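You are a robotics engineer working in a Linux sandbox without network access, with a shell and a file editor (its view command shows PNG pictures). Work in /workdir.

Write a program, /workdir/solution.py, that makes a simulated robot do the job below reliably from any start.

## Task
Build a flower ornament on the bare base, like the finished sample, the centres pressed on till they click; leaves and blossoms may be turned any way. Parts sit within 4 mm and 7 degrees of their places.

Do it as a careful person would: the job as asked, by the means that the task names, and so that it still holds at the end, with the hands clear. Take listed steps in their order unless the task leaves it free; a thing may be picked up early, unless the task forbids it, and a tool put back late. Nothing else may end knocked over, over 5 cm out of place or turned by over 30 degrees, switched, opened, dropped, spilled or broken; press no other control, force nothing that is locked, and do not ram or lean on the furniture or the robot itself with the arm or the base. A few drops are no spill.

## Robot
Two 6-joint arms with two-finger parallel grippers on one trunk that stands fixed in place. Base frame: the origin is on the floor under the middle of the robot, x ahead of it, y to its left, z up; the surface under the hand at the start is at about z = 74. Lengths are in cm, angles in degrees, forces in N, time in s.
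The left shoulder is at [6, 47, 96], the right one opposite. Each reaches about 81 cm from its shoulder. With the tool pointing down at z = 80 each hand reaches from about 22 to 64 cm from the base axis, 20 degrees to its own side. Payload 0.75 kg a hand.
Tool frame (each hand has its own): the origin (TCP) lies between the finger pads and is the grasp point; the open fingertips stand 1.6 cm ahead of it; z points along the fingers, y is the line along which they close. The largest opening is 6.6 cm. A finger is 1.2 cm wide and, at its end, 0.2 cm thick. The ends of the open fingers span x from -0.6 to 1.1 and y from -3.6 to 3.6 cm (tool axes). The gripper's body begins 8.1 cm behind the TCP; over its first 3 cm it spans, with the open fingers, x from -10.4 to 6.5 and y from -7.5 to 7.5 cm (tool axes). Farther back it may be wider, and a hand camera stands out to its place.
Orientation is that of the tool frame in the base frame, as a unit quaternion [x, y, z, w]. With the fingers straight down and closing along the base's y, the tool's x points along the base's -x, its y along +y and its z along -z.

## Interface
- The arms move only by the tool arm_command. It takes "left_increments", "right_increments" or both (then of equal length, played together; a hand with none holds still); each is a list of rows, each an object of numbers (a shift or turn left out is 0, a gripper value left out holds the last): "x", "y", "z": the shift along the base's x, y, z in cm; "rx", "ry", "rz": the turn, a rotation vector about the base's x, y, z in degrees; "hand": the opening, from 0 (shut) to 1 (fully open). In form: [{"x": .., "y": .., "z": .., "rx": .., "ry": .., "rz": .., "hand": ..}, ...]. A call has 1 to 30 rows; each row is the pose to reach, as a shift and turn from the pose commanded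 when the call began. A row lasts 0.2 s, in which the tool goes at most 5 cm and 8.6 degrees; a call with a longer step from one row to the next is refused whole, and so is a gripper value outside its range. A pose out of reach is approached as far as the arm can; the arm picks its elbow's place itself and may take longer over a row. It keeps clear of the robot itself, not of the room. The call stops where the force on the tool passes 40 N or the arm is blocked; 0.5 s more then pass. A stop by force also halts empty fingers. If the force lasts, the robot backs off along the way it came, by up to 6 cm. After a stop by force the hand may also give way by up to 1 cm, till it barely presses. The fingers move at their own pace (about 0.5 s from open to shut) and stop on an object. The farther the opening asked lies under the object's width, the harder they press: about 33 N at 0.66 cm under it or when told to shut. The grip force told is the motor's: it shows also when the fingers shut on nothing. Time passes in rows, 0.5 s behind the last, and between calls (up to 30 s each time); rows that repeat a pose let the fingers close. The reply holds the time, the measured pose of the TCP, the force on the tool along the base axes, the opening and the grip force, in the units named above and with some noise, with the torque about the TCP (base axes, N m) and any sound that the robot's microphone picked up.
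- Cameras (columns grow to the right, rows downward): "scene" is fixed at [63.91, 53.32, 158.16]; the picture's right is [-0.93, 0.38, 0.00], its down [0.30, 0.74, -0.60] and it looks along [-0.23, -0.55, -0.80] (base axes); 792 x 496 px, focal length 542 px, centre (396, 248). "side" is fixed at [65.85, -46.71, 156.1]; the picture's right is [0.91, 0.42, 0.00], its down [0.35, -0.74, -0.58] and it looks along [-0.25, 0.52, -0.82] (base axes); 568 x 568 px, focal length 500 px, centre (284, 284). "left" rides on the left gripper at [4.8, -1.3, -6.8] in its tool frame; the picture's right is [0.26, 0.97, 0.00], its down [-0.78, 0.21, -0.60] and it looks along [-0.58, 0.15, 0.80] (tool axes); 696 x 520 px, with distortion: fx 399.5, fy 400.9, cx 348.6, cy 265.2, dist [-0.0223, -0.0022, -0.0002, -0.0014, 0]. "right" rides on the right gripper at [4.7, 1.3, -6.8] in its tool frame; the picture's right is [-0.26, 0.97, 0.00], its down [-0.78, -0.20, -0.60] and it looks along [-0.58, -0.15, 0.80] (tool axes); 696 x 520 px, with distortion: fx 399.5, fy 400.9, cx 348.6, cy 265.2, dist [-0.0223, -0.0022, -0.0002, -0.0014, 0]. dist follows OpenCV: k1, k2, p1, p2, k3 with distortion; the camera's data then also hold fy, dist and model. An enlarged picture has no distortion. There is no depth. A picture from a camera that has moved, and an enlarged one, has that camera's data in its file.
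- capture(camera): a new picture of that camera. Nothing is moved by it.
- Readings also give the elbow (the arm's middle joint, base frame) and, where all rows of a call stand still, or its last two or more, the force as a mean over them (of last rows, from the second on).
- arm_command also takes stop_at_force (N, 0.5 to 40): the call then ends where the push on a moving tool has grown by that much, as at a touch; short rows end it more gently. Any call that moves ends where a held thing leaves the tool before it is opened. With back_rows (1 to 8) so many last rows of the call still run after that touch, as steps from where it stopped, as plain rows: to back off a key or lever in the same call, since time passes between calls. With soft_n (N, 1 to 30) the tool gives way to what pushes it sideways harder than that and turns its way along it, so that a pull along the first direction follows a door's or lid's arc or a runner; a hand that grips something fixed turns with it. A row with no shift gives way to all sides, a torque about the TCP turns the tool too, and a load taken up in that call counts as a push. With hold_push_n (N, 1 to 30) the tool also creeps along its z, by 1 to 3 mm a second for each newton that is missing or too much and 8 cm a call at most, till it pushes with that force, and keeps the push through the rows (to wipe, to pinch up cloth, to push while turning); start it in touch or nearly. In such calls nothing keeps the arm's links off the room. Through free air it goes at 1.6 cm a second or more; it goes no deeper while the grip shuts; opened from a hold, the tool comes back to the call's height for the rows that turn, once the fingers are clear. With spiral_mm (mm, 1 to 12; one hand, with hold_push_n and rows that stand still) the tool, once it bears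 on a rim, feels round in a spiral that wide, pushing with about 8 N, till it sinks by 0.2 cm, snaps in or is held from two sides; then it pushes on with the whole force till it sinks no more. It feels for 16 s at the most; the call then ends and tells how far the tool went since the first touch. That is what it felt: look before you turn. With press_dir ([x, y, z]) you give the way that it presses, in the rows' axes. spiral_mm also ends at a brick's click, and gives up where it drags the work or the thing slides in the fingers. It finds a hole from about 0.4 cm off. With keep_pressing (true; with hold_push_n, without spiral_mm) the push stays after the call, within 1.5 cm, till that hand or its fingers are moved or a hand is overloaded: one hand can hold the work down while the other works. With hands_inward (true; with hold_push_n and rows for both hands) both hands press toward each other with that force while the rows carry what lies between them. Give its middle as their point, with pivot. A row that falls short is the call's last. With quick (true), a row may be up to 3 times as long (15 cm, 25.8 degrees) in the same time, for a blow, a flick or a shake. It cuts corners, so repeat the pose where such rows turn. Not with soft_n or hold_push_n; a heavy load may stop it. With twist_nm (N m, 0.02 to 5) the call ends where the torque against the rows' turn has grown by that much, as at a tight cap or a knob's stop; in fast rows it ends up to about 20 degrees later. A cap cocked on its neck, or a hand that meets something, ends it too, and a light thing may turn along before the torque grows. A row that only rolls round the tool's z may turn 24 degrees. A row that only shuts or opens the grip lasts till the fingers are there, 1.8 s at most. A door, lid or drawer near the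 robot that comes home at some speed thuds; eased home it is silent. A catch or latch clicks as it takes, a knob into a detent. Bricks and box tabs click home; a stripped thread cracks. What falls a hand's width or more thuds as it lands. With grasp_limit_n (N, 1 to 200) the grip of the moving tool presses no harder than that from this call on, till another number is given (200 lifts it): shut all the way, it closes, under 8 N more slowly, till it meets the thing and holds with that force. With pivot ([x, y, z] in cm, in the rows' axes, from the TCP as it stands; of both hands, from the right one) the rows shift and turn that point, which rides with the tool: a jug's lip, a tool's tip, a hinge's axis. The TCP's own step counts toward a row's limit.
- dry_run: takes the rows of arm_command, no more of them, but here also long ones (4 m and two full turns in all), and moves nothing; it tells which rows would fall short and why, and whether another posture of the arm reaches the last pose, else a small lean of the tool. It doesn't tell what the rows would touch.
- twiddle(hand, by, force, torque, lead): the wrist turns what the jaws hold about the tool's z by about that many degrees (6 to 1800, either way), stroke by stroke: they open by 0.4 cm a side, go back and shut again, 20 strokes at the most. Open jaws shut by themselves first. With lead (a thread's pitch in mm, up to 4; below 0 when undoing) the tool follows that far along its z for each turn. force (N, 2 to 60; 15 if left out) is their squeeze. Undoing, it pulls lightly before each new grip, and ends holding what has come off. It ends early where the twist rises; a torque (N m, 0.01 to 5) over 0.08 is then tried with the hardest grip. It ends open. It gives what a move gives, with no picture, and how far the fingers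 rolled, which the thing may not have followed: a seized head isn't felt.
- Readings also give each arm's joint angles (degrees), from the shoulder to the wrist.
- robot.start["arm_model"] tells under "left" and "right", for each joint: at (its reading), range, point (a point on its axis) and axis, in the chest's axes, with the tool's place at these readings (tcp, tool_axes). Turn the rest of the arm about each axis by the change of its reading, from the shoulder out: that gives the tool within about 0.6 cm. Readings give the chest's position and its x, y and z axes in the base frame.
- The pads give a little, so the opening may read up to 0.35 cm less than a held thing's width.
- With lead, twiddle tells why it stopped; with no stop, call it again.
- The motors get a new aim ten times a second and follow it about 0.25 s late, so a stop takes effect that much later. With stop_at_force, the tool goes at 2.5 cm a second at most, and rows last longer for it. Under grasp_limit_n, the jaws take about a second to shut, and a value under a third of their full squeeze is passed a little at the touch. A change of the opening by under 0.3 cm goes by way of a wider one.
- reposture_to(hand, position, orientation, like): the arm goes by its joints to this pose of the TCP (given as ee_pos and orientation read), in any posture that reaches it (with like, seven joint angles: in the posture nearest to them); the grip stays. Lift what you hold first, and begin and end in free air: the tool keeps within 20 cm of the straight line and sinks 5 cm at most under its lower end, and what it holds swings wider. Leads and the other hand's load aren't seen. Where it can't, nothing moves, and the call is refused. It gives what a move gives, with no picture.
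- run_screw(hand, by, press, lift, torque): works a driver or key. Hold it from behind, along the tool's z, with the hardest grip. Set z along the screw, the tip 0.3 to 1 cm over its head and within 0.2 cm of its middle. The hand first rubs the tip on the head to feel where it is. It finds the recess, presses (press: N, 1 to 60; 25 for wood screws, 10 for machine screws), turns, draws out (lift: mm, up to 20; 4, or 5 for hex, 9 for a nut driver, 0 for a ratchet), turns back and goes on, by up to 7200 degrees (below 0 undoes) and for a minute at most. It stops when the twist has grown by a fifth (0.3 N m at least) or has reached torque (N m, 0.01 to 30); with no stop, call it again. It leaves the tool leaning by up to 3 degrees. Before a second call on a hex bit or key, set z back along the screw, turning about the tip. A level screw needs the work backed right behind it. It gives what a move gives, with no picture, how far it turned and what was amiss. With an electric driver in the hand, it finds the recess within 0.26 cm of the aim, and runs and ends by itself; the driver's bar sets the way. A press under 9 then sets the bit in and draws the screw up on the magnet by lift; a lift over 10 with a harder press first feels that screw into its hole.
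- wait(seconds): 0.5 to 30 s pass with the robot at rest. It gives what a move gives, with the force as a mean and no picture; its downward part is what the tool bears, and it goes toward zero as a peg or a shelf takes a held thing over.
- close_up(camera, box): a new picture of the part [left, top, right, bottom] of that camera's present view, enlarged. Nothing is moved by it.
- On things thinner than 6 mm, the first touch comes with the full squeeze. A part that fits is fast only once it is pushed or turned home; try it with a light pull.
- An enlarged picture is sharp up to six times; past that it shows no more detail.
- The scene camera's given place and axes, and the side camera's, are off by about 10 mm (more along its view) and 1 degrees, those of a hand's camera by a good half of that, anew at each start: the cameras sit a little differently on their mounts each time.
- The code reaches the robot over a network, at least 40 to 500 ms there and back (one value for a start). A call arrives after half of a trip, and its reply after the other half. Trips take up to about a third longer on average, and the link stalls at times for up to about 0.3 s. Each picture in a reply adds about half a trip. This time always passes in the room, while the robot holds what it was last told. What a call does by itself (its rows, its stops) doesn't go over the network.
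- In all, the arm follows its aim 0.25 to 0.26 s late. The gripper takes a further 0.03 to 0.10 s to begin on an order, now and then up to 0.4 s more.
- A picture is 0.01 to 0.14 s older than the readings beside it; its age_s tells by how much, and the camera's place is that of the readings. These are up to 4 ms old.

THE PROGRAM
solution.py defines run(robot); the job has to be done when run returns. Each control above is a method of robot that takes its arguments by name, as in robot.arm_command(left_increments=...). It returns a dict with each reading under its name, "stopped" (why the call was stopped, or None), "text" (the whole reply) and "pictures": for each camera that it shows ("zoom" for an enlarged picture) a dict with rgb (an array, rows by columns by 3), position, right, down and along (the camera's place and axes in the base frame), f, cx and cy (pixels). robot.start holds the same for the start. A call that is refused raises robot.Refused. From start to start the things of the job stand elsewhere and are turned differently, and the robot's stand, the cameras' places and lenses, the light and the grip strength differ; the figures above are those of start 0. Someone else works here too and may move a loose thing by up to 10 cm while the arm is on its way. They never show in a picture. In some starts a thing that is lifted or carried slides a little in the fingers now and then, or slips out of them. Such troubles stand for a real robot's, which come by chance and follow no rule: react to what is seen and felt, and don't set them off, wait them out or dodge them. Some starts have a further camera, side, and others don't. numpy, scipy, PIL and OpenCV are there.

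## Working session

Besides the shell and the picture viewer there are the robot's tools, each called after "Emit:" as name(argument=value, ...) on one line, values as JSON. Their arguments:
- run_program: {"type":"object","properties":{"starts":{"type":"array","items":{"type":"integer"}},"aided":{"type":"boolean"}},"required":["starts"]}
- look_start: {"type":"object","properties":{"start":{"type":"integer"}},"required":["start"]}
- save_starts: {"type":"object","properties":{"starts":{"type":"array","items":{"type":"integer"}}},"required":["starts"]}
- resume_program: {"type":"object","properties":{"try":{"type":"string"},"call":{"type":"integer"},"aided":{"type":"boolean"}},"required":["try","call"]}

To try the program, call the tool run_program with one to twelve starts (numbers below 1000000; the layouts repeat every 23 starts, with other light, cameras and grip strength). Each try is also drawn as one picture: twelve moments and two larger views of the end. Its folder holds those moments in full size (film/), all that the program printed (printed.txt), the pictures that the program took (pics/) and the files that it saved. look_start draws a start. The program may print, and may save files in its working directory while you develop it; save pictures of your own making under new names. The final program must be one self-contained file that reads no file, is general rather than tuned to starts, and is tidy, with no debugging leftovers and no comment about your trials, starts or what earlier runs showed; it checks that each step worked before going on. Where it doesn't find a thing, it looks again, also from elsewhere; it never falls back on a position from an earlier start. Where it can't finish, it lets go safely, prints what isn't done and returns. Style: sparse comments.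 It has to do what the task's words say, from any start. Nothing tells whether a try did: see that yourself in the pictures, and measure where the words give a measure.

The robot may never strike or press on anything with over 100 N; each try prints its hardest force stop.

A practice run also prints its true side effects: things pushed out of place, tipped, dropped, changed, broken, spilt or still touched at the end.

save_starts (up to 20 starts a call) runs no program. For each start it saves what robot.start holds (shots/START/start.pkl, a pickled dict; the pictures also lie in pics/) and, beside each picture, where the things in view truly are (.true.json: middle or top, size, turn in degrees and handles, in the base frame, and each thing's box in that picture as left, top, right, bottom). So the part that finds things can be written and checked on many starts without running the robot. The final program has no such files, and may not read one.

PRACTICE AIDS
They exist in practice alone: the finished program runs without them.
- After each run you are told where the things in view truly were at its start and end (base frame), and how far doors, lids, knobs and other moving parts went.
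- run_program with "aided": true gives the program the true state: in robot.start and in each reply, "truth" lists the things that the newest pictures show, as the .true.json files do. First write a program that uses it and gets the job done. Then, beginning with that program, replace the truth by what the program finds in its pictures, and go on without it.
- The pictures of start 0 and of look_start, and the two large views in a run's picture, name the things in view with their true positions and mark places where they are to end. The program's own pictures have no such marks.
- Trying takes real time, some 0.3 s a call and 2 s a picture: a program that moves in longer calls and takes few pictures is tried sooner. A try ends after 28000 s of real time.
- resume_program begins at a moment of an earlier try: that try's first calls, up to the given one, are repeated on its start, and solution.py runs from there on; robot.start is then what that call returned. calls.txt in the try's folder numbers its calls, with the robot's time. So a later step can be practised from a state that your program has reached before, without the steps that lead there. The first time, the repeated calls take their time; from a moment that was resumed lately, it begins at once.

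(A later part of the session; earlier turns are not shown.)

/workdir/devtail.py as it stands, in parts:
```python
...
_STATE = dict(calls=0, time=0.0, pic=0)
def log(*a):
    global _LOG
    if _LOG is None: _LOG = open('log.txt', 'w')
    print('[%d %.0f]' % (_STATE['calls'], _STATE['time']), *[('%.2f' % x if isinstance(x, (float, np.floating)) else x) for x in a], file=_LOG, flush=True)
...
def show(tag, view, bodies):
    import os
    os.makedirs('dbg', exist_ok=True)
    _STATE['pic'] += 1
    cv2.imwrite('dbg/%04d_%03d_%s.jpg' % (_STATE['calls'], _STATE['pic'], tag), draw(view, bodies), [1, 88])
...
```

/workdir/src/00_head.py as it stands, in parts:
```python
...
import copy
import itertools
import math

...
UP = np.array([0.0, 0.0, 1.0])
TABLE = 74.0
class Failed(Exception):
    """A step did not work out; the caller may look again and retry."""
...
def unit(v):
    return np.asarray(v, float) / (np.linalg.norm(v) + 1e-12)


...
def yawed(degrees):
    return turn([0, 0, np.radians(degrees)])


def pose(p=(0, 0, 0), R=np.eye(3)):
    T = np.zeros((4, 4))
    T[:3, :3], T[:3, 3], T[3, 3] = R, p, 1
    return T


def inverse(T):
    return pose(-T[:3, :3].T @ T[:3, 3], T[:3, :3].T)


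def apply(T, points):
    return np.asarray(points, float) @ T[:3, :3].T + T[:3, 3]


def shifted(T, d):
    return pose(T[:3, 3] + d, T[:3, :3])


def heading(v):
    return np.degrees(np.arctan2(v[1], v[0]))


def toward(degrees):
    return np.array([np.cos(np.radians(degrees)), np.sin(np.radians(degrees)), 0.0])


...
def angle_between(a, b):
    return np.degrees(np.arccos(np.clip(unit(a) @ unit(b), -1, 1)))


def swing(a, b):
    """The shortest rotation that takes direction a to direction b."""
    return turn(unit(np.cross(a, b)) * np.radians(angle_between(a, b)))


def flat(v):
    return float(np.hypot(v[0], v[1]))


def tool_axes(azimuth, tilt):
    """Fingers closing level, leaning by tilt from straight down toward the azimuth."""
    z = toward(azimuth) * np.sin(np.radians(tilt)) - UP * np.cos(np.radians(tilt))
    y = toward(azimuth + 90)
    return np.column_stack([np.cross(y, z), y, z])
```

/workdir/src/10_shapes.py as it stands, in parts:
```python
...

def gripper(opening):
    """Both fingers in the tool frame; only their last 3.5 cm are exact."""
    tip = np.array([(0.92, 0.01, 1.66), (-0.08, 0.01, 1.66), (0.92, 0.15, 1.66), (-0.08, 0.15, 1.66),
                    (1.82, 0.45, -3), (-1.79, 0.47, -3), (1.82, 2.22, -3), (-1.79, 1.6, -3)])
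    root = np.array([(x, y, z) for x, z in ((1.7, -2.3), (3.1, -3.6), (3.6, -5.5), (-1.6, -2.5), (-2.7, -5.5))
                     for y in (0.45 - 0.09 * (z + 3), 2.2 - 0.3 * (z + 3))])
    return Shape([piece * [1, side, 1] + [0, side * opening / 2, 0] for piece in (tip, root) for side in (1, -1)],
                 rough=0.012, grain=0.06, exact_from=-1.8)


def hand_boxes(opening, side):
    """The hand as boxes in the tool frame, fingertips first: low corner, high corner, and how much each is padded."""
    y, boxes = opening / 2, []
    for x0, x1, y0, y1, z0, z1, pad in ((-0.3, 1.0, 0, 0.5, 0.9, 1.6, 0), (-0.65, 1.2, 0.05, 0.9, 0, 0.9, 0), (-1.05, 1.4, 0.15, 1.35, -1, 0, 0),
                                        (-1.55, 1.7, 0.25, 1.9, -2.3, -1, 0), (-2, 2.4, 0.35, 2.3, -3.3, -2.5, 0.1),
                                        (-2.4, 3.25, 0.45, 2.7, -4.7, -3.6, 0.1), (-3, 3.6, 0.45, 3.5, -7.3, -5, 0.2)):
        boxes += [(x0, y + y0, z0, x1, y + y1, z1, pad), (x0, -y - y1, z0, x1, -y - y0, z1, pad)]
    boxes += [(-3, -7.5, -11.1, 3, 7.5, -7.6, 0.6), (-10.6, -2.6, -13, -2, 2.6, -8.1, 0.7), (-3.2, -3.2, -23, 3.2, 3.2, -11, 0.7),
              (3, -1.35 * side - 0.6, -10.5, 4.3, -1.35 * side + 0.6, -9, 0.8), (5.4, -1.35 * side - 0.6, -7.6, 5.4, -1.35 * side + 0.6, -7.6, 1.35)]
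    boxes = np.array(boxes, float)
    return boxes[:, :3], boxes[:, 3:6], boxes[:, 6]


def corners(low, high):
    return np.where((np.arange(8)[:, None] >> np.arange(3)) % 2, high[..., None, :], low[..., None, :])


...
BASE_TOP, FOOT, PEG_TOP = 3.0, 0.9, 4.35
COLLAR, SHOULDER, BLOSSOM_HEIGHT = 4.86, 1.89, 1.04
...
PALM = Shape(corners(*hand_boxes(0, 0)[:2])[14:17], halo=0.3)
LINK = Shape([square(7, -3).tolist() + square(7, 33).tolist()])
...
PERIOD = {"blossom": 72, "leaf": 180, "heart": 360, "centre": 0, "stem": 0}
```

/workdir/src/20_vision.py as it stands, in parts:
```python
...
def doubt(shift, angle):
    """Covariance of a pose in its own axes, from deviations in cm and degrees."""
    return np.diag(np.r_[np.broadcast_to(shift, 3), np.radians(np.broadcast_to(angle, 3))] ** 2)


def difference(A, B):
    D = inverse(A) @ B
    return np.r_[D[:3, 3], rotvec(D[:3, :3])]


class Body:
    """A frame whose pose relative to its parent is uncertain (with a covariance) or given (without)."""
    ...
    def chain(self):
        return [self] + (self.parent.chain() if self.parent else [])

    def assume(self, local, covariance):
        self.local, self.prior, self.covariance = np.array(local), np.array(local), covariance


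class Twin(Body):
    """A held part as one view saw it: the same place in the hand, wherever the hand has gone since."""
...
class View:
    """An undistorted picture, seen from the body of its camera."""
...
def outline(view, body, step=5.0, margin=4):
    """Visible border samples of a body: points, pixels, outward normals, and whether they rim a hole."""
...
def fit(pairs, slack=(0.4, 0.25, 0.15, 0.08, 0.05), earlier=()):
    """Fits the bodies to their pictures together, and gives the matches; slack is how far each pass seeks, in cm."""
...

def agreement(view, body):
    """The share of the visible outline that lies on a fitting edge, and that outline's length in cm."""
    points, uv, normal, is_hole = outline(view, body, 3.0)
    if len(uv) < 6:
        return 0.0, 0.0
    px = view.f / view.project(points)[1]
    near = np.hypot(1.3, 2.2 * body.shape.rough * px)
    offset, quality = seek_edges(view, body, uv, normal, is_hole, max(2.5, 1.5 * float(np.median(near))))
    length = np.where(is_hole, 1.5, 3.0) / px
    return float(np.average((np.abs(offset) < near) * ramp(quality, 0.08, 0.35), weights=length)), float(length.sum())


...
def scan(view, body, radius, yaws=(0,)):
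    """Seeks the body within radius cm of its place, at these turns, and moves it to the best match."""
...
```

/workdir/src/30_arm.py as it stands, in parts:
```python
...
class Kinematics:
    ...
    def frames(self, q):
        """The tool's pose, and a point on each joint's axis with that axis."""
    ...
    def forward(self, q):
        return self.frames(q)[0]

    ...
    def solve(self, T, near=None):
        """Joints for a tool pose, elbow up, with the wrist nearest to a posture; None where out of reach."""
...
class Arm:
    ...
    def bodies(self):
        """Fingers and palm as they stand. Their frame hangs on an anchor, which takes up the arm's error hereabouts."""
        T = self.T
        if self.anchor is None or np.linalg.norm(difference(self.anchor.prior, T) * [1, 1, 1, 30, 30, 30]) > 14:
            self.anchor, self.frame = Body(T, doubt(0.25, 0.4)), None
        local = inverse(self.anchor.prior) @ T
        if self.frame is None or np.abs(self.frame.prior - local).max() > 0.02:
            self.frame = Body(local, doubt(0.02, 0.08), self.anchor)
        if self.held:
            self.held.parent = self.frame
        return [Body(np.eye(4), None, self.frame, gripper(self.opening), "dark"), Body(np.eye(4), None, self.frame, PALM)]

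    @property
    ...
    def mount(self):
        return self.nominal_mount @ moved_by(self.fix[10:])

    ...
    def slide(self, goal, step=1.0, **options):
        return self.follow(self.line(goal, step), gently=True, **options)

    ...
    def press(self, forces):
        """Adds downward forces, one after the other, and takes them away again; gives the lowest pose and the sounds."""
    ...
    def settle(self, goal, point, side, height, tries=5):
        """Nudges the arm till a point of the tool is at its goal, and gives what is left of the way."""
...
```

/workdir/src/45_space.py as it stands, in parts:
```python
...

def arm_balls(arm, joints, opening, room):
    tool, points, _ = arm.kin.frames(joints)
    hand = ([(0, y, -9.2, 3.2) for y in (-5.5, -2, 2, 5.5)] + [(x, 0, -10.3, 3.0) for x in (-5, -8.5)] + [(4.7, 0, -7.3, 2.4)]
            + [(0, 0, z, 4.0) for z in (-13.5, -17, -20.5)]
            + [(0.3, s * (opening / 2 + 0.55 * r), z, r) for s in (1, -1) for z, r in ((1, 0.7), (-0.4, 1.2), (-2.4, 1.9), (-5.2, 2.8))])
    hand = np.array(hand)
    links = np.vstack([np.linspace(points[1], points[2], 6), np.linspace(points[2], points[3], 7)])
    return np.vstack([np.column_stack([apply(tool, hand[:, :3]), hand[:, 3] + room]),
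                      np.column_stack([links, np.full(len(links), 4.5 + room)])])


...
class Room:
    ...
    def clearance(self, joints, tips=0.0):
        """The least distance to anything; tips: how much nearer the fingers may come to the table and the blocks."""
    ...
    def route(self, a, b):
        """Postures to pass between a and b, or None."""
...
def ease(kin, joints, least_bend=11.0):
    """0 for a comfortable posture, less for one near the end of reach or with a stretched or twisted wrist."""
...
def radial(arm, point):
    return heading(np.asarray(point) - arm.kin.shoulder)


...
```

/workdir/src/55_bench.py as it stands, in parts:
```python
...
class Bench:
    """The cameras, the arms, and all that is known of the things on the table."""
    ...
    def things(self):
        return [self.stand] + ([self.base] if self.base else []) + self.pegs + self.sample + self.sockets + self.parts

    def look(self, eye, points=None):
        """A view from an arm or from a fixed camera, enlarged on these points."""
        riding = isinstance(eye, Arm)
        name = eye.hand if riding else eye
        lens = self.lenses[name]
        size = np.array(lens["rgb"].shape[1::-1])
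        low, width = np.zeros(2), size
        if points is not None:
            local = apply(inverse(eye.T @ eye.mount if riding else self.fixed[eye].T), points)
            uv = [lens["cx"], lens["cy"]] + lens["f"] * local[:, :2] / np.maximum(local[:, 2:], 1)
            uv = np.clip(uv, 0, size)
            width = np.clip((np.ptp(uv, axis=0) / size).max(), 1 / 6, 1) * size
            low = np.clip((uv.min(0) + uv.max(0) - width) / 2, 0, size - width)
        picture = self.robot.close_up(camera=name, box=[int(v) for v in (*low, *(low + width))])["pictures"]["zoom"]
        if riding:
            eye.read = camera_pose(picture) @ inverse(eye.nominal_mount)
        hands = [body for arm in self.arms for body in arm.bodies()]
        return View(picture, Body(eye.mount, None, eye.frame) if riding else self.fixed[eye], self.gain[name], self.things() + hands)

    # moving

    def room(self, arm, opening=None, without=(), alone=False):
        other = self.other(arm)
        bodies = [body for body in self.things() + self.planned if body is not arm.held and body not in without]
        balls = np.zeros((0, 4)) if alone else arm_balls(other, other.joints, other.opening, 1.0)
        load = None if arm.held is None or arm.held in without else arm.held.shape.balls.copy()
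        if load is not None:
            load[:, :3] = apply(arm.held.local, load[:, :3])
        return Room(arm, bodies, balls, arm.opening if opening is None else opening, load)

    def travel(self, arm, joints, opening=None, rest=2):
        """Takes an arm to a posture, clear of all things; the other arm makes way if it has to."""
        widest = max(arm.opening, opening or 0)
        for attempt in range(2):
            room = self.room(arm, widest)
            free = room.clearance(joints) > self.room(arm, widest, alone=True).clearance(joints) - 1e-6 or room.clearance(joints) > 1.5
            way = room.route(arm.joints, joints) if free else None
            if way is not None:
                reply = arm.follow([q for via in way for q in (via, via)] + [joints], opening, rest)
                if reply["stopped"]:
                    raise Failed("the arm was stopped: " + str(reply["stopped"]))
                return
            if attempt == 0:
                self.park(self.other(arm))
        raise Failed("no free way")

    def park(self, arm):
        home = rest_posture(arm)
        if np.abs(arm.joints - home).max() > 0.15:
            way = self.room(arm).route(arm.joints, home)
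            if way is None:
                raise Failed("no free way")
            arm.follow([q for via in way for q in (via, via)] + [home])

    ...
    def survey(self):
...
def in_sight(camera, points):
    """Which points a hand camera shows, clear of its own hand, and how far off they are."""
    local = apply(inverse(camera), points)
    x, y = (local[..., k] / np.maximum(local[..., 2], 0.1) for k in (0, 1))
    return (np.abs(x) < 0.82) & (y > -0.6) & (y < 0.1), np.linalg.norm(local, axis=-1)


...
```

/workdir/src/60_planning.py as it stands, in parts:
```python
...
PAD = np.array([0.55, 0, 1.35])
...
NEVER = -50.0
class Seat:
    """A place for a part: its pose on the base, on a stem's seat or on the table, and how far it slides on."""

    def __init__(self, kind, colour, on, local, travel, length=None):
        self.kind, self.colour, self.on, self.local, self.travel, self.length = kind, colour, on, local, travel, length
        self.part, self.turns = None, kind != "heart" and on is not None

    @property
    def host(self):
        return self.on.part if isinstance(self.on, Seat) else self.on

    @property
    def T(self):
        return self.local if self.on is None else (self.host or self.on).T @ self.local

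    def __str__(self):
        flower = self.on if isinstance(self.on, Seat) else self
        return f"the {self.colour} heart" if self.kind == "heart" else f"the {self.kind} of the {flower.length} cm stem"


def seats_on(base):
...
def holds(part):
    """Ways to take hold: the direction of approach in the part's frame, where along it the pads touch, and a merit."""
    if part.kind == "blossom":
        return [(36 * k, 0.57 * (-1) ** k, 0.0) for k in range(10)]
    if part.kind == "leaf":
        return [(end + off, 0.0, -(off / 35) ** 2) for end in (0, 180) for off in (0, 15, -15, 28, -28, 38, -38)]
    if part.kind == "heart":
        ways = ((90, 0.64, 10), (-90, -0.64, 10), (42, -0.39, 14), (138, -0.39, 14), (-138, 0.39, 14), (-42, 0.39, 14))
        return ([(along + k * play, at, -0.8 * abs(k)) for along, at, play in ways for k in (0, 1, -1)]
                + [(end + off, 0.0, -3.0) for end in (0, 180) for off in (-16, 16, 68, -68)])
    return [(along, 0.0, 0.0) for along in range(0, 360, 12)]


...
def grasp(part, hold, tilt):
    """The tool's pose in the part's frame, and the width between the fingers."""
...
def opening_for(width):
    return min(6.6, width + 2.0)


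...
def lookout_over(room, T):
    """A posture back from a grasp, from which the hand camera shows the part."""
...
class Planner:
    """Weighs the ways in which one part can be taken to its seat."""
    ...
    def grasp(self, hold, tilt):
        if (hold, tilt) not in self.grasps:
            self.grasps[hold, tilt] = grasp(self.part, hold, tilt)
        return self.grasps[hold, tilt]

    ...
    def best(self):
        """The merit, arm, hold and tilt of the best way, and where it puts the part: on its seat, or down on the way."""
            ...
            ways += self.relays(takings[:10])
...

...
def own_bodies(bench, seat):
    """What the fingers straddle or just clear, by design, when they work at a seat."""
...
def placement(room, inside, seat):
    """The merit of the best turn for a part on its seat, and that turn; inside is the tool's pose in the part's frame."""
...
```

View /workdir/v/m.png

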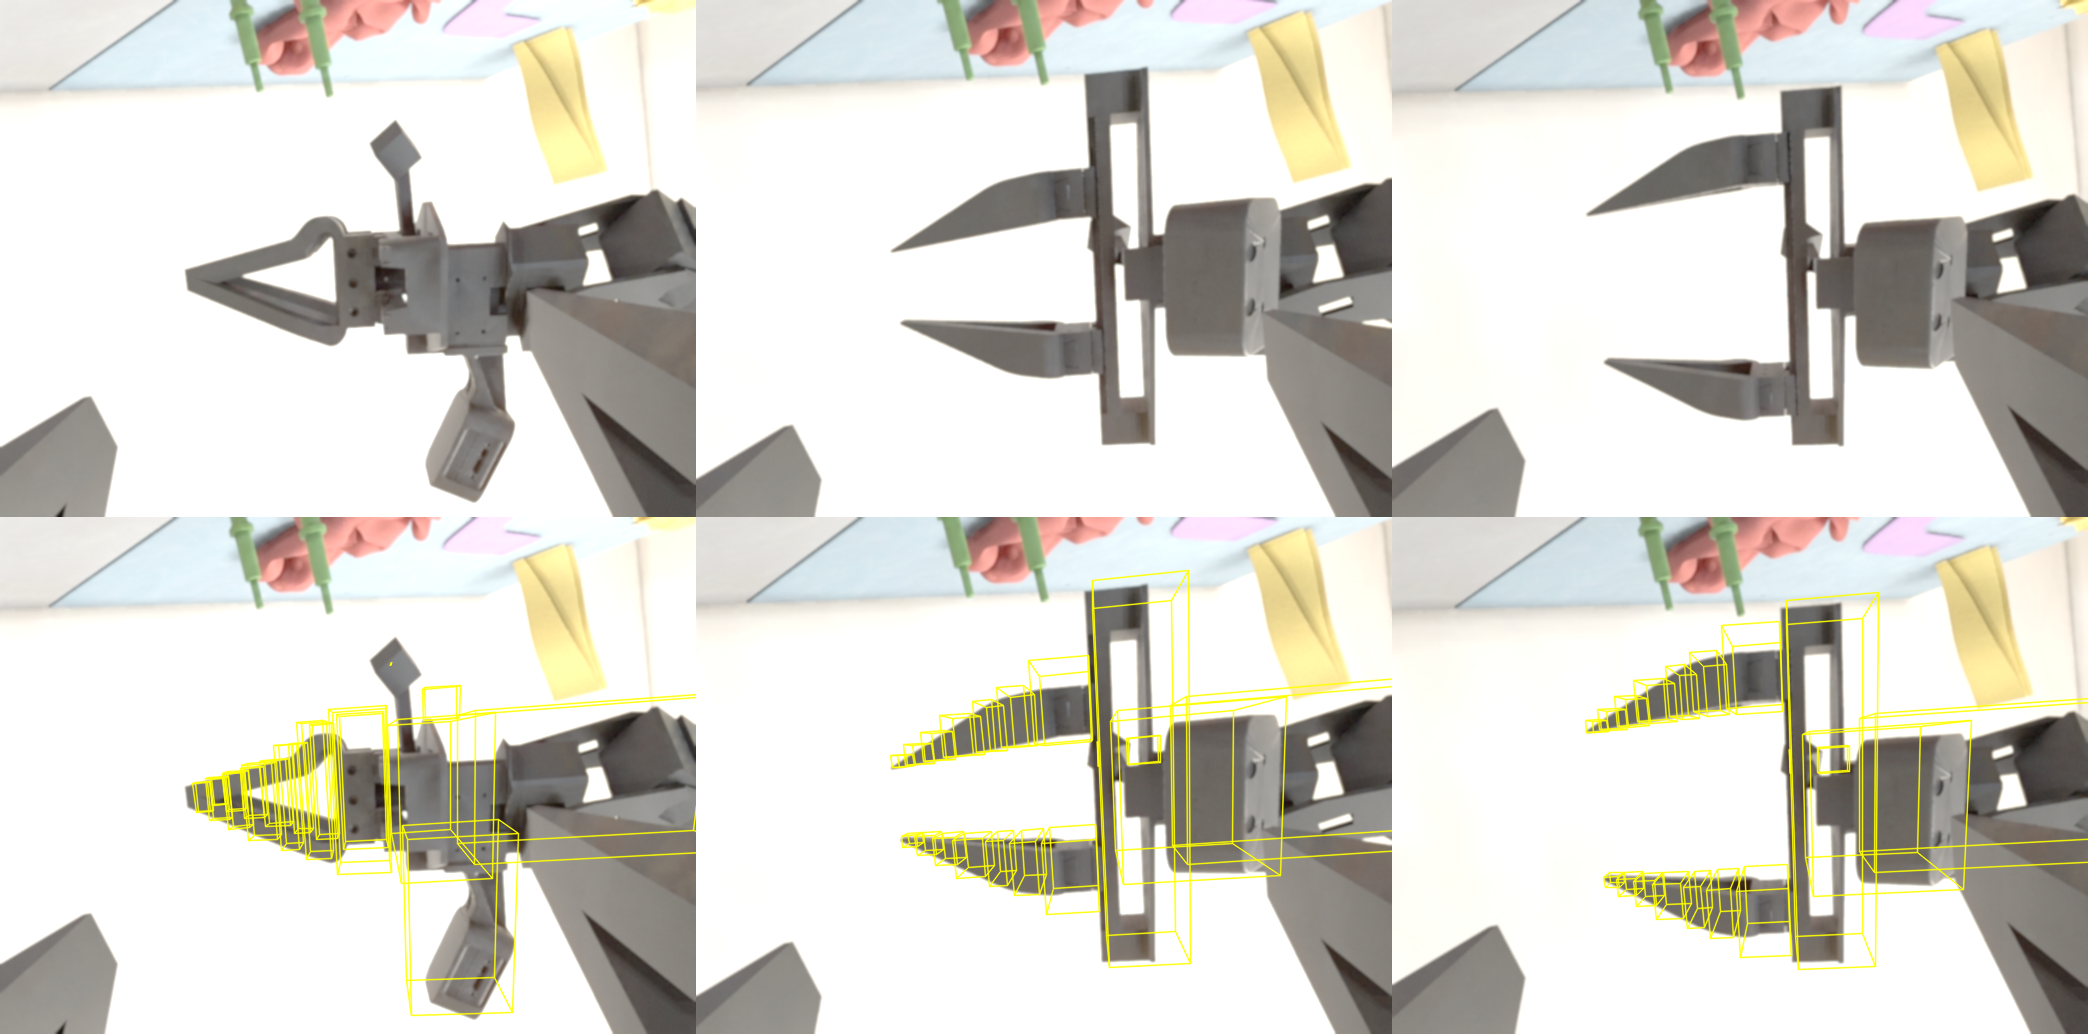

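```bash
cd /workdir && python3 - <<'E'
def sub(f,a,b):
    s=open(f).read(); assert s.count(a)==1,(f,a,s.count(a)); open(f,'w').write(s.replace(a,b))
f='src/10_shapes.py'
s=open(f).read(); i=s.index('def hand_boxes'); j=s.index('def corners')
s=s[:i]+'''def hand_boxes(opening, side):
    """The hand as boxes in the tool frame, fingertips first: low corner, high corner, and how much each is padded."""
    y, eye, boxes = opening / 2, -1.35 * side, []
    for x0, x1, y0, y1, z0, z1, pad in ((-0.3, 1.0, 0, 0.45, 0.9, 1.6, 0), (-0.65, 1.15, 0.05, 0.8, 0, 0.9, 0), (-1.05, 1.35, 0.15, 1.2, -1, 0, 0.05),
                                        (-1.5, 1.6, 0.25, 1.6, -2.2, -1, 0.1), (-1.9, 1.9, 0.35, 2.0, -3.4, -2.2, 0.1),
                                        (-2.4, 2.25, 0.45, 2.3, -4.5, -3.4, 0.1), (-2.6, 2.6, 0.45, 2.4, -7.3, -4.5, 0.1)):
        boxes += [(x0, y + y0, z0, x1, y + y1, z1, pad), (x0, -y - y1, z0, x1, -y - y0, z1, pad)]
    boxes += [(-2.2, -7.5, -10, 2, 7.5, -7.4, 0.4), (-10.4, -2.4, -13, -3, 2.4, -9.3, 0.6), (-2.8, -3, -23, 2.8, 3, -11, 0.7),
              (-3, -4.5, -12.5, 3.3, 4.5, -9, 0.4), (2, eye - 0.5, -8.4, 4.5, eye + 0.5, -7.7, 0.3), (5.4, eye - 0.4, -7.6, 5.4, eye + 0.4, -7.6, 1.35)]
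    boxes = np.array(boxes, float)
    return boxes[:, :3], boxes[:, 3:6], boxes[:, 6]


'''+s[j:]
open(f,'w').write(s)
sub(f,'''((1.7, -2.3), (3.1, -3.6), (3.6, -5.5), (-1.6, -2.5), (-2.7, -5.5))''','''((1.7, -2.3), (2.9, -3.8), (3.1, -5.5), (-1.6, -2.5), (-2.7, -5.5))''')
sub('src/60_planning.py','min(6.6, width + 2.0)','min(6.6, width + 1.4)')
E
python3 t8.py
```

```text
6 centre 56 8 [-14.22   9.38] gap -0.22 l t42 h30 elb34 sh66.9 bend62 e-0.7 box14 [48.3 14.  82.9  0.6]
6 centre 57 2 [-8.03 10.31] gap 0.97 l t28 h348 elb26 sh68.1 bend50 e-1.3 box9 floor
9 centre 59 1 [-6.34 10.3 ] gap 0.34 l t34 h336 elb26 sh69.0 bend41 e-1.2 box9 [53.9 -0.6 77.   0. ]
18 leaf 57 1 [-6.8 10.5] gap 0.83 l t28 h0 elb23 sh69.5 bend50 e-1.6 box9 [51.6 -0.8 77.   0. ]
14 leaf 28 19 [-13.4 -16. ] gap 0.22 l t54 h-28 elb59 sh58.7 bend104 e-0.0 box7 [30.9 21.6 77.   0. ]
20 leaf 61 18 [-16.9  12. ] gap -0.38 l t20 h15 elb45 sh57.7 bend47 e-0.1 box19 [53.1 19.2 81.7  0.6]
20 leaf 66 -8 [ 9.24 15.84] gap 1.33 r t50 h-38 elb13 sh79.1 bend47 e-99.0 box19 floor
4 blossom 66 -7 [ 7.27 15.18] gap 1.35 r t40 h36 elb30 sh68.3 bend32 e-0.8 box0 floor
5 heart 64 -6 [-3.28 12.86] gap 0.70 r t40 h138 elb29 sh69.2 bend37 e-1.0 box12 floor
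7 leaf 63 -6 [-6.22 10.51] gap -0.22 r t44 h-38 elb13 sh77.7 bend54 e-99.0 box10 floor
7 centre 57 6 [-18.31   4.99] gap -0.48 l t44 h264 elb31 sh68.9 bend57 e-1.0 box9 floor
11 leaf 69 12 [-18.25  12.97] gap 1.31 l t50 h38 elb15 sh78.1 bend48 e-99.0 box19 [63.7 19.7 74.6  1. ]
16 heart 62 -8 [ 7.  10.2] gap 0.78 r t30 h80 elb26 sh68.7 bend46 e-1.3 box10 floor
17 heart 61 7 [-8.1 10.4] gap 0.67 l t36 h16 elb27 sh68.9 bend50 e-1.2 box19 floor
21 leaf 63 8 [-8.4 12.1] gap 0.61 l t34 h218 elb28 sh68.1 bend42 e-1.0 box19 floor
21 leaf 65 -11 [10.7 13.7] gap 1.34 r t46 h142 elb31 sh69.7 bend45 e-1.0 box0 floor
21 heart 63 -2 [ 1.8 11.8] gap -0.64 r t44 h-68 elb31 sh69.1 bend25 e-0.8 box19 floor
22 centre 64 -5 [-5.8 13. ] gap 1.09 r t48 h96 elb31 sh69.7 bend30 e-0.9 box12 [56.6 -8.2 77.   0. ]
```

```bash
cd /workdir && python3 - <<'E'
def sub(f,a,b):
    s=open(f).read(); assert s.count(a)==1,(f,a,s.count(a)); open(f,'w').write(s.replace(a,b))
f='src/20_vision.py'
sub(f,'''def agreement(view, body):
    """The share of the visible outline that lies on a fitting edge, and that outline's length in cm."""
    points, uv, normal, is_hole = outline(view, body, 3.0)
    if len(uv) < 6:
        return 0.0, 0.0
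''','''def agreement(view, body, around=None):
    """The share of the visible outline (or of that around a point) that lies on a fitting edge, and its length in cm."""
    found = outline(view, body, 3.0)
    points, uv, normal, is_hole = found if around is None else (a[np.linalg.norm(found[0] - around, axis=1) < 3.4] for a in found)
    if len(uv) < 6:
        return 0.0, 0.0
''')
f='src/30_arm.py'
sub(f,'''        return [Body(np.eye(4), None, self.frame, gripper(self.opening), "dark"), Body(np.eye(4), None, self.frame, PALM)]
''','''        _, elbow, wrist = self.kin.frames(self.joints)[1][1:4]
        links = [Body(pose(a, swing(UP, b - a)), shape=LINK) for a, b in ((self.kin.shoulder, elbow), (elbow, wrist))]
        return [Body(np.eye(4), None, self.frame, shape) for shape in (gripper(round(self.opening, 2)), PALM)] + links
''')
sub('src/10_shapes.py','def gripper(opening):','@functools.lru_cache(64)\ndef gripper(opening):')
sub('src/00_head.py','import itertools\n','import functools\nimport itertools\n')
f='src/55_bench.py'
sub(f,'''        hands = [body for arm in self.arms for body in arm.bodies()]
        return View(picture, Body(eye.mount, None, eye.frame) if riding else self.fixed[eye], self.gain[name], self.things() + hands)
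''','''        blockers = self.blockers()
        return View(picture, Body(eye.mount, None, eye.frame) if riding else self.fixed[eye], self.gain[name], blockers)

    def blockers(self):
        arms = [body for arm in self.arms for body in arm.bodies()]
        return arms + [Twin(body) if any(body is arm.held for arm in self.arms) else body for body in self.things()]
''')
sub(f,'''    def room(self, arm, opening=None, without=(), alone=False):
        other = self.other(arm)
''','''    def room(self, arm, opening=None, without=(), alone=False, other_also_at=()):
        other = self.other(arm)
''')
sub(f,'''        balls = np.zeros((0, 4)) if alone else arm_balls(other, other.joints, other.opening, 1.0)
''','''        balls = np.zeros((0, 4)) if alone else np.vstack([arm_balls(other, q, 1.0) for q in (other.joints, *other_also_at)])
''')
sub(f,'''    def park(self, arm):''','''    def make_way(self, arm, postures):
        """Parks the other arm if it stands near one of these postures."""
        other = self.other(arm)
        mine, others = np.vstack([arm_balls(arm, q, 0) for q in postures]), arm_balls(other, other.joints, 0)
        if (np.linalg.norm(mine[:, None, :3] - others[:, :3], axis=2) - mine[:, 3:] - others[:, 3]).min() < 2.5:
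            self.park(other)

    def park(self, arm):''')
sub(f,'''        widest = max(arm.opening, opening or 0)
        for attempt in range(2):
            room = self.room(arm, widest)
            free = room.clearance(joints) > self.room(arm, widest, alone=True).clearance(joints) - 1e-6 or room.clearance(joints) > 1.5
            way = room.route(arm.joints, joints) if free else None
''','''        self.make_way(arm, [joints])
        for attempt in range(2):
            way = self.room(arm, max(arm.opening, opening or 0)).route(arm.joints, joints)
''')
f='src/45_space.py'
sub(f,'def arm_balls(arm, joints, opening, room):\n    tool, points, _ = arm.kin.frames(joints)\n','def arm_balls(arm, joints, room):\n    tool, points, _ = arm.kin.frames(joints)\n')
sub(f,'(0.3, s * (opening / 2 + 0.55 * r), z, r)','(0.3, s * (arm.opening / 2 + 0.55 * r), z, r)')
f='src/60_planning.py'
sub(f,'''        return [(end + off, 0.0, -(off / 35) ** 2) for end in (0, 180) for off in (0, 15, -15, 28, -28, 38, -38)]''',
'''        return [(end + off, 0.0, -min(2.5, (off / 35) ** 2)) for end in (0, 180) for off in (0, 14, -14, 27, -27, 38, -38, 50, -50, 63, -63, 77, -77, 90)]''')
sub(f,'''        self.part, self.turns = None, kind != "heart" and on is not None
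''','''        self.part, self.turns = None, kind != "heart" and on is not None
        self.rim = travel - SHOULDER * (kind == "leaf" and on is not None)
''')
sub(f,'''    """A place for a part: its pose on the base, on a stem's seat or on the table, and how far it slides on."""''',
'''    """A place for a part: its pose on the base, on a stem's seat or on the table, how far it slides on, and how far in a close fit."""''')
E
cat > src/70_handling.py <<'E'


# ---------------------------------------------------------------- taking a part

class Gone(Failed):
    """A part is not where it was taken to be."""


def forget(bench, part, why):
    bench.parts.remove(part)
    for arm in bench.arms:
        arm.held = None if arm.held is part else arm.held
    return Gone(f"the {part.colour} {part.kind} {why}")


def locate(bench, arm, part, radius, earlier=()):
    """Fits a part that is not held to a new picture of the hand camera."""
    view = bench.look(arm)
    if radius:
        scan(view, part, radius, (0, -12, 12) if PERIOD[part.kind] else (0,))
    matches = fit([(view, part)], (0.5, 0.3, 0.2, 0.12, 0.08, 0.05), earlier)
    share, length = agreement(view, part)
    log("  locate", part.kind, part.T[:3, 3], heading(part.T[:3, 0]), share, length, "anchor", difference(arm.anchor.prior, arm.anchor.T)[:3])  #D
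    show("locate", view, [part])  #D
    view.cache.clear()
    if share < 0.55 or length < 2 * part.shape.radius ** 0.5:
        raise forget(bench, part, "is not where it was")
    return matches


def check_hold(bench, arm, play):
    """Measures how the held part sits in the fingers; it may have shifted by so many cm."""
    part = arm.held
    if arm.opening > 0.4:
        view = bench.look(arm)
        before = part.local
        part.assume(before, doubt(play, (12 * play, 12 * play, 40 * play)))
        scan(view, part, 3 * play, np.arange(-60, 61, 10) * (1 if part.kind == "leaf" else 0.4) if PERIOD[part.kind] else (0,))
        fit([(view, part)], (0.4, 0.25, 0.15, 0.08, 0.05))
        share, length = agreement(view, part)
        log("  hold", arm.opening, difference(before, part.local) * [1, 1, 1, 57, 57, 57], share, length)  #D
        show("hold", view, [part])  #D
        if share > 0.5:
            return
        part.local = before
        raise Failed("the part does not sit in the fingers as it should")
    raise forget(bench, part, "is not in the fingers")


def take(bench, arm, part, hold, tilt):
    inside, width = grasp(part, hold, tilt)
    opening, planned = opening_for(width), part.T
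    lookout = lookout_over(bench.room(arm, opening, [part], alone=True), planned @ inside)
    bench.make_way(arm, [lookout, arm.kin.solve(planned @ inside)])
    bench.travel(arm, lookout, opening)
    part.assume(part.local, doubt((0.8, 0.8, 0.06), (0.5, 0.5, 10)))
    matches = locate(bench, arm, part, 2.5)
    if flat(part.T[:3, 3] - planned[:3, 3]) > 1.5:
        raise Failed("the part has shifted")

    def goal():
        return inverse(arm.bias) @ part.T @ inside

    arm.slide(shifted(goal(), 2.2 * UP), rest=2)
    locate(bench, arm, part, 0, matches)
    arm.settle(shifted(goal(), 1.6 * UP), PAD, 0.3, 1.0, tries=2)
    arm.slide(goal(), step=0.4, rest=1)
    miss = arm.settle(goal(), PAD, 0.25, 0.15, tries=2)
    log("  at part", miss)  #D
    arm.grip(0)
    log("  width", arm.opening, width)  #D
    local = inverse(arm.bias @ arm.T) @ part.T
    depth = BASE_TOP - FOOT if part.length else 0.0
    arm.held, part.parent, part.seat = part, arm.frame, None
    part.local = shifted(local, (inside[:3, 1] @ inside[:3, 3] - local[1, 3]) * np.array([0, 1, 0]))
    arm.bodies()
    arm.slide(shifted(arm.T, (depth + 2.5) * UP), step=0.6, rest=1)
    check_hold(bench, arm, 0.25)


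# ---------------------------------------------------------------- lining a part up with its seat

class Sighting:
    """Views of a held part and of its seat, fitted together."""

    def __init__(self, bench, arm, seat):
        self.bench, self.arm, self.seat, self.part = bench, arm, seat, arm.held
        self.matches, self.lines, self.eyes = [], [], []
        self.fixed = {name: Body(camera.T, doubt(0.3, 0.05)) for name, camera in bench.fixed.items()}
        self.targets = own_bodies(bench, seat) + [bench.base] * (seat.on is bench.base)
        self.part.assume(self.part.local, doubt(0.12, (1.5, 1.5, 3)))
        for body in self.targets:
            if isinstance(body, Part):
                body.assume(body.local, doubt(0.03, (1.5, 1.5, 3)))

    @property
    def mouth(self):
        return apply(self.seat.T, self.seat.travel * UP)

    def frame(self):
        own = apply(self.part.T, self.part.shape.cloud)
        return np.vstack([own, self.mouth + corners(np.array([-3.5, -3.5, -5.5]), np.array([3.5, 3.5, 1]))])

    def promise(self, camera, blockers):
        """From 0 to 1, how much a camera at this pose would show of the part and the seat where they meet."""
        view = View(dict(rgb=np.zeros((300, 400, 0)), f=260, cx=200, cy=150), Body(camera), np.ones(3), blockers)
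        view.camera.local = camera @ pose(R=swing(UP, apply(inverse(camera), self.mouth)))
        view.f = 12 * np.linalg.norm(camera[:3, 3] - self.mouth)
        lengths = []
        for bodies, around in (([self.part], self.part.T[:3, 3]), (self.targets, self.mouth)):
            points = np.vstack([outline(view, body, 3.0)[0] for body in bodies])
            lengths.append(0.25 * np.sum(np.linalg.norm(points - around, axis=1) < 3.4))
        return min(1.0, min(lengths) / 5)

    def look(self, eye):
        view = self.bench.look(eye, None if eye is self.arm else self.frame())
        view.camera = self.fixed.get(eye, view.camera)
        held = Twin(self.part)
        movable = {b.origin: b.local for body in [held, view.camera] + self.targets for b in body.chain()}
        pairs = [(view, body) for body in [held] + self.targets]
        slack = (0.25, 0.15, 0.08, 0.05) if eye in self.eyes else (0.8, 0.55, 0.35, 0.2, 0.12, 0.08, 0.05)
        matches = fit(pairs, slack, self.matches)
        overall = [agreement(*pair) for pair in pairs]
        near = [agreement(view, held, held.T[:3, 3])] + [agreement(view, body, self.mouth) for body in self.targets]
        seen = [share * length for share, length in near]
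        good = overall[0][0] > 0.5 and seen[0] > 2 and sum(seen[1:]) > max(2, 0.5 * sum(length for _, length in near[1:]))
        log("  sight", getattr(eye, "hand", eye), np.ravel(overall), np.array(seen), good, "off", self.offset(), "hand", difference(self.part.prior, self.part.local) * [1, 1, 1, 57, 57, 57], "lean", np.degrees(self.seat.T[:2, 2]))  #D
        show("sight", view, [held] + self.targets)  #D
        view.cache.clear()
        if good or (eye is self.arm and overall[0][0] > 0.5):
            self.matches += [m for m in matches if good or m["body"] is held]
        else:
            for body, local in movable.items():
                body.local = local
        if good:
            self.lines.append(unit(self.mouth - view.camera.T[:3, 3]))
            self.eyes += [eye] * (eye not in self.eyes)
        return good

    @staticmethod
    def vagueness(lines):
        """How ill these lines of sight fix a level offset: 1 for two at right angles, more for worse."""
        lines = [line for i, line in enumerate(lines) if all(angle_between(line, other) > 8 for other in lines[:i])]
        grip = sum((np.eye(3) - np.outer(line, line) for line in lines), 0.01 * np.eye(3))
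        return np.linalg.eigvalsh(np.linalg.inv(grip)[:2, :2])[-1]

    def watcher_posture(self):
        """Where the other hand's camera adds most to what has been seen."""
        bench, mouth, found = self.bench, self.mouth, []
        watcher = bench.other(self.arm)
        lowered = self.arm.kin.solve(shifted(self.arm.T, self.seat.T[:3, 3] - self.part.T[:3, 3]), self.arm.joints)
        room = bench.room(watcher, other_also_at=[q for q in [lowered] if q is not None])
        postures = [watcher.joints]
        for side, rise, far in itertools.product(range(-60, 61, 15), (14, 26, 38, 50), (22, 30, 40)):
            azimuth = radial(watcher, mouth) + side
            place = mouth + far * (np.sin(np.radians(rise)) * UP - np.cos(np.radians(rise)) * toward(azimuth))
            R = tool_axes(azimuth - 0.3 * side, 66 - rise)
            postures.append(watcher.kin.solve(pose(place - R @ watcher.mount[:3, 3], R)))
        for joints in postures:
            comfort = ease(watcher.kin, joints, 0)
            if comfort > NEVER:
                camera = watcher.kin.forward(joints) @ watcher.mount
                seen, far = in_sight(camera, np.array([mouth, self.part.T[:3, 3]]))
                line = unit(mouth - camera[:3, 3])
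                if seen.all() and camera[2, 3] > TABLE + 12 and room.clearance(joints) > 2.5:
                    gain = np.log(self.vagueness(self.lines + [line])) if self.lines else 0.0
                    found.append((0.5 * comfort - gain - far[0] / 60 - 0.4 * np.abs(joints - watcher.joints).max(), joints, camera))
        blockers = [b for b in bench.blockers() if b.parent is not watcher.frame and b.shape is not LINK]
        found = sorted(found, key=lambda way: -way[0])[:25]
        found = [(value + 2.5 * self.promise(camera, blockers), joints) for value, joints, camera in found]
        if not found:
            raise Failed("no place to watch from")
        return max(found, key=lambda way: way[0])[1]

    def gather(self):
        """Looks till the part's offset from its seat is known in both level directions."""
        bench, watcher = self.bench, self.bench.other(self.arm)
        self.look(self.arm)
        for name, camera in self.fixed.items():
            if self.promise(camera.T, bench.blockers()) > 0.7:
                self.look(name)
        for _ in range(3):
            if self.vagueness(self.lines) < 2.5:
                return
            joints = self.watcher_posture()
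            if np.abs(joints - watcher.joints).max() > 0.01:
                bench.travel(watcher, joints)
            self.look(watcher)
        if self.vagueness(self.lines) > 8:
            raise Failed("the part could not be seen well against its seat")

    def again(self):
        return [self.look(eye) for eye in self.eyes]

    def offset(self):
        """Where the part is now, in the seat's frame."""
        self.arm.bodies()
        return apply(inverse(self.seat.T), self.part.T[:3, 3])

    def goal(self, height, yaw):
        """The tool's pose, by the readings, that holds the part in line with its seat and so far over it."""
        return inverse(self.arm.bias) @ self.seat.T @ pose(height * UP, yawed(yaw)) @ inverse(self.part.local)


# ---------------------------------------------------------------- putting a part on

def thread(sight, yaw):
    """Brings the part over the rim of its seat and dips it, till it goes in."""
    arm, seat = sight.arm, sight.seat
    mouth = sight.part.local[:3, 3]
    if seat.rim < seat.travel:
        arm.slide(sight.goal(seat.travel + 0.5, yaw), step=0.5, rest=1)
        arm.settle(sight.goal(seat.travel + 0.5, yaw), mouth, 0.15, 0.3)
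    for attempt in range(6):
        hover = seat.rim + 0.3
        arm.slide(sight.goal(hover, yaw), step=0.4, rest=1)
        if attempt % 2 == 0:
            sight.again()
        arm.settle(sight.goal(hover, yaw), mouth, 0.07, 0.2, tries=4)
        before = sight.offset()
        arm.slide(sight.goal(seat.rim - 0.55, yaw), step=0.25, rest=1, touch=True)
        log("  dip", before - seat.rim * UP, sight.offset() - seat.rim * UP, arm.force)  #D
        if sight.offset()[2] < seat.rim - 0.25:
            return True
    return False


def lower(sight, yaw):
    """Slides the part down to its seat in short goes, so that it can't be forced where it sticks."""
    for _ in range(8):
        height = sight.offset()[2]
        sight.arm.slide(sight.goal(max(-0.15, height - 1.1), yaw), step=0.4, rest=1, touch=True)
        log("  lower", sight.offset(), sight.arm.force)  #D
        if sight.offset()[2] < 0.12 or sight.offset()[2] > height - 0.1:
            break
    return sight.offset()[2] < 0.25


def click_home(sight):
    for newtons in (10, 20, 30):
        lowest, sounds = sight.arm.press(np.linspace(0, newtons, 6)[1:])
        log("  press", newtons, apply(inverse(sight.seat.T), (sight.arm.bias @ lowest @ sight.part.local)[:3, 3]), sight.offset(), [l for l in sounds.splitlines() if "sound" in l or "click" in l or "stop" in l])  #D
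        if "click" in sounds:
            return True
    return False


def release(bench, arm, seat):
    part = arm.held
    arm.bodies()
    T = part.T
    arm.grip(opening_for(arm.opening + 0.1))
    arm.held, part.parent = None, seat.host
    yaw = heading((inverse(seat.T) @ T)[:3, 0])
    part.local = seat.local @ pose(R=yawed(yaw)) if seat.on else pose([*T[:2, 3], TABLE], yawed(heading(T[:3, 0])))
    arm.slide(shifted(arm.T, (seat.travel + 2) * UP), step=0.6)


def put(bench, arm, seat):
    part = arm.held
    room = bench.room(arm, opening_for(arm.opening), [part] + own_bodies(bench, seat), alone=True)
    value, yaw = placement(room, inverse(part.local), seat)
    if value < NEVER:
        raise Failed("the part can't be put on as it is held")
    seated = seat.T @ pose(R=yawed(yaw)) @ inverse(part.local)
    above = arm.kin.solve(shifted(seated, (seat.travel + 1.6) * UP))
    bench.make_way(arm, [above, arm.kin.solve(seated)])
    bench.travel(arm, above)
    check_hold(bench, arm, 0.15)
    if seat.on is None:
        seated = seat.T @ pose(R=yawed(yaw)) @ inverse(part.local)
        arm.slide(shifted(seated, -0.15 * UP), step=0.3, rest=1, touch=True)
    else:
        sight = Sighting(bench, arm, seat)
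        sight.gather()
        if not thread(sight, yaw):
            raise Failed("the part did not go on")
        lower(sight, yaw)
        if seat.kind == "centre":
            click_home(sight)
        sight.again()  #D
    release(bench, arm, seat)
E
cat > x4.py <<'E'

def true_at(name,near):
    T=[t for t in _STATE.get('truth',[]) if name in t['name']]
    return min(T,key=lambda t:flat(np.array(t['centre'])-near),default=None)
def run(robot):
    b=Bench(robot); b.survey()
    for p in b.parts: log('part',p.kind,p.colour,p.length,p.T[:2,3],heading(p.T[:3,0]),p.score)
    for seat in seats_on(b.base)[:10]:
        for leg in range(4):
            P=[p for p in b.parts if p.seat is None and p.score>0.6 and (p.kind,p.colour,p.length)==(seat.kind,seat.colour,seat.length)]
            W=[(Planner(b,p,seat).best(),p) for p in P]; W=[w for w in W if w[0]]
            if not W: log('NO WAY',seat); break
            (val,arm,hold,tilt,to),p=max(W,key=lambda w:w[0][0])
            log('JOB',seat,val,arm.hand,hold,tilt,to is seat,p.T[:3,3])
            try:
                take(b,arm,p,hold,tilt); put(b,arm,to)
            except Failed as e:
                log('FAILED',e); print('failed',seat,e)
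                if arm.held: return
                continue
            if to is seat: p.seat=seat; seat.part=p; break
        if seat.part is None and seat.kind=='stem': break
E
python3 build.py x4.py
```

```text
2009 lines
```

Emit:
run_program(starts=[0,3], aided=true)

```text
start 0: the program ran to its end; ended at 118 s after 66 calls; force stops 0; side effects: fl orange is still touched; picture: runs/015_start0/film.png
truly, at the start (base frame, cm): bare clay base middle [51.3, -0.5, 76.2], turned -90.0 degrees; short stem middle [35.4, 20.7, 80.7], turned -100.0 degrees; clay leaf pair middle [64.7, 17.5, 74.5], turned 99.0 degrees; pink clay blossom middle [46.0, 29.6, 74.5], turned 67.0 degrees; tallest stem middle [46.0, 18.9, 82.7], turned -100.0 degrees; clay leaf pair middle [39.9, 6.6, 74.5], turned 2.0 degrees; blue clay blossom middle [38.6, -0.5, 74.5], turned -58.0 degrees; shortest stem middle [40.7, 19.8, 79.7], turned -100.0 degrees; clay leaf pair middle [54.1, -22.3, 74.5], turned 11.0 degrees; white clay blossom middle [39.4, -16.5, 74.5], turned 169.0 degrees; tall stem middle [51.3, 17.9, 81.7], turned -100.0 degrees; clay leaf pair middle [62.6, 10.1, 74.5], turned 6.0 degrees; purple clay blossom middle [28.2, -21.2, 74.5], turned -94.0 degrees; red heart bead middle [64.3, -22.2, 74.6], turned -102.0 degrees; orange heart bead middle [29.3, 4.9, 74.6], turned -147.0 degrees; flower centre middle [27.9, 15.7, 74.7], turned 5.0 degrees
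truly, at the end (base frame, cm): bare clay base middle [51.3, -0.5, 76.2], turned -90.0 degrees; short stem middle [35.4, 20.7, 80.7], turned -100.0 degrees; clay leaf pair middle [64.7, 17.5, 74.5], turned 99.0 degrees; pink clay blossom middle [46.0, 29.6, 74.5], turned 67.0 degrees; tallest stem middle [46.0, 18.9, 82.7], turned -100.0 degrees; clay leaf pair middle [39.9, 6.6, 74.5], turned 2.0 degrees; blue clay blossom middle [38.6, -0.5, 74.5], turned -58.0 degrees; shortest stem middle [40.7, 19.8, 79.7], turned -100.0 degrees; clay leaf pair middle [54.1, -22.3, 74.5], turned 11.0 degrees; white clay blossom middle [39.4, -16.5, 74.5], turned 169.0 degrees; tall stem middle [51.3, 17.9, 81.7], turned -100.0 degrees; clay leaf pair middle [62.6, 10.1, 74.5], turned 6.0 degrees; purple clay blossom middle [28.2, -21.2, 74.5], turned -94.0 degrees; red heart bead middle [63.2, -13.3, 74.6], turned -108.0 degrees; orange heart bead middle [49.2, -7.6, 80.5], turned -90.0 degrees; flower centre middle [27.9, 15.7, 74.7], turned 5.0 degrees
failed the red heart the red heart is not where it was
failed the orange heart the part could not be seen well against its seat

start 3: the program ran to its end; ended at 103 s after 73 calls; force stops 0; side effects: fl red is still touched; picture: runs/015_start3/film.png
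truly, at the start (base frame, cm): bare clay base middle [56.2, -5.1, 76.2], turned -114.0 degrees; short stem middle [30.8, 13.9, 80.7], turned -91.0 degrees; clay leaf pair middle [34.9, 22.0, 74.5], turned 63.0 degrees; pink clay blossom middle [25.7, 22.8, 74.5], turned 70.0 degrees; tallest stem middle [41.6, 13.7, 82.7], turned -91.0 degrees; clay leaf pair middle [27.0, -15.1, 74.5], turned -21.0 degrees; blue clay blossom middle [23.0, 0.1, 74.5], turned 16.0 degrees; shortest stem middle [36.2, 13.8, 79.7], turned -91.0 degrees; clay leaf pair middle [32.4, -4.0, 74.5], turned 108.0 degrees; white clay blossom middle [68.3, -25.9, 74.5], turned -27.0 degrees; tall stem middle [47.0, 13.6, 81.7], turned -91.0 degrees; clay leaf pair middle [32.6, -23.2, 74.5], turned -40.0 degrees; purple clay blossom middle [54.9, -27.4, 74.5], turned 164.0 degrees; red heart bead middle [44.3, -25.9, 74.6], turned -82.0 degrees; orange heart bead middle [40.3, -9.3, 74.6], turned 73.0 degrees; flower centre middle [19.7, 10.0, 74.7], turned -83.0 degrees
truly, at the end (base frame, cm): bare clay base middle [56.2, -5.1, 76.2], turned -114.0 degrees; short stem middle [30.8, 13.9, 80.7], turned -91.0 degrees; clay leaf pair middle [34.9, 22.0, 74.5], turned 63.0 degrees; pink clay blossom middle [25.7, 22.8, 74.5], turned 70.0 degrees; tallest stem middle [41.6, 13.7, 82.7], turned -91.0 degrees; clay leaf pair middle [27.0, -15.1, 74.5], turned -21.0 degrees; blue clay blossom middle [23.0, 0.1, 74.5], turned 16.0 degrees; shortest stem middle [36.2, 13.8, 79.7], turned -91.0 degrees; clay leaf pair middle [32.4, -4.0, 74.5], turned 108.0 degrees; white clay blossom middle [68.3, -25.9, 74.5], turned -27.0 degrees; tall stem middle [47.0, 13.6, 81.7], turned -91.0 degrees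; clay leaf pair middle [32.6, -23.2, 74.5], turned -40.0 degrees; purple clay blossom middle [54.9, -27.4, 74.5], turned 164.0 degrees; red heart bead middle [56.9, 2.6, 80.7], turned -112.0 degrees; orange heart bead middle [40.3, -9.3, 74.6], turned 73.0 degrees; flower centre middle [19.7, 10.0, 74.7], turned -83.0 degrees
failed the red heart the part could not be seen well against its seat
```

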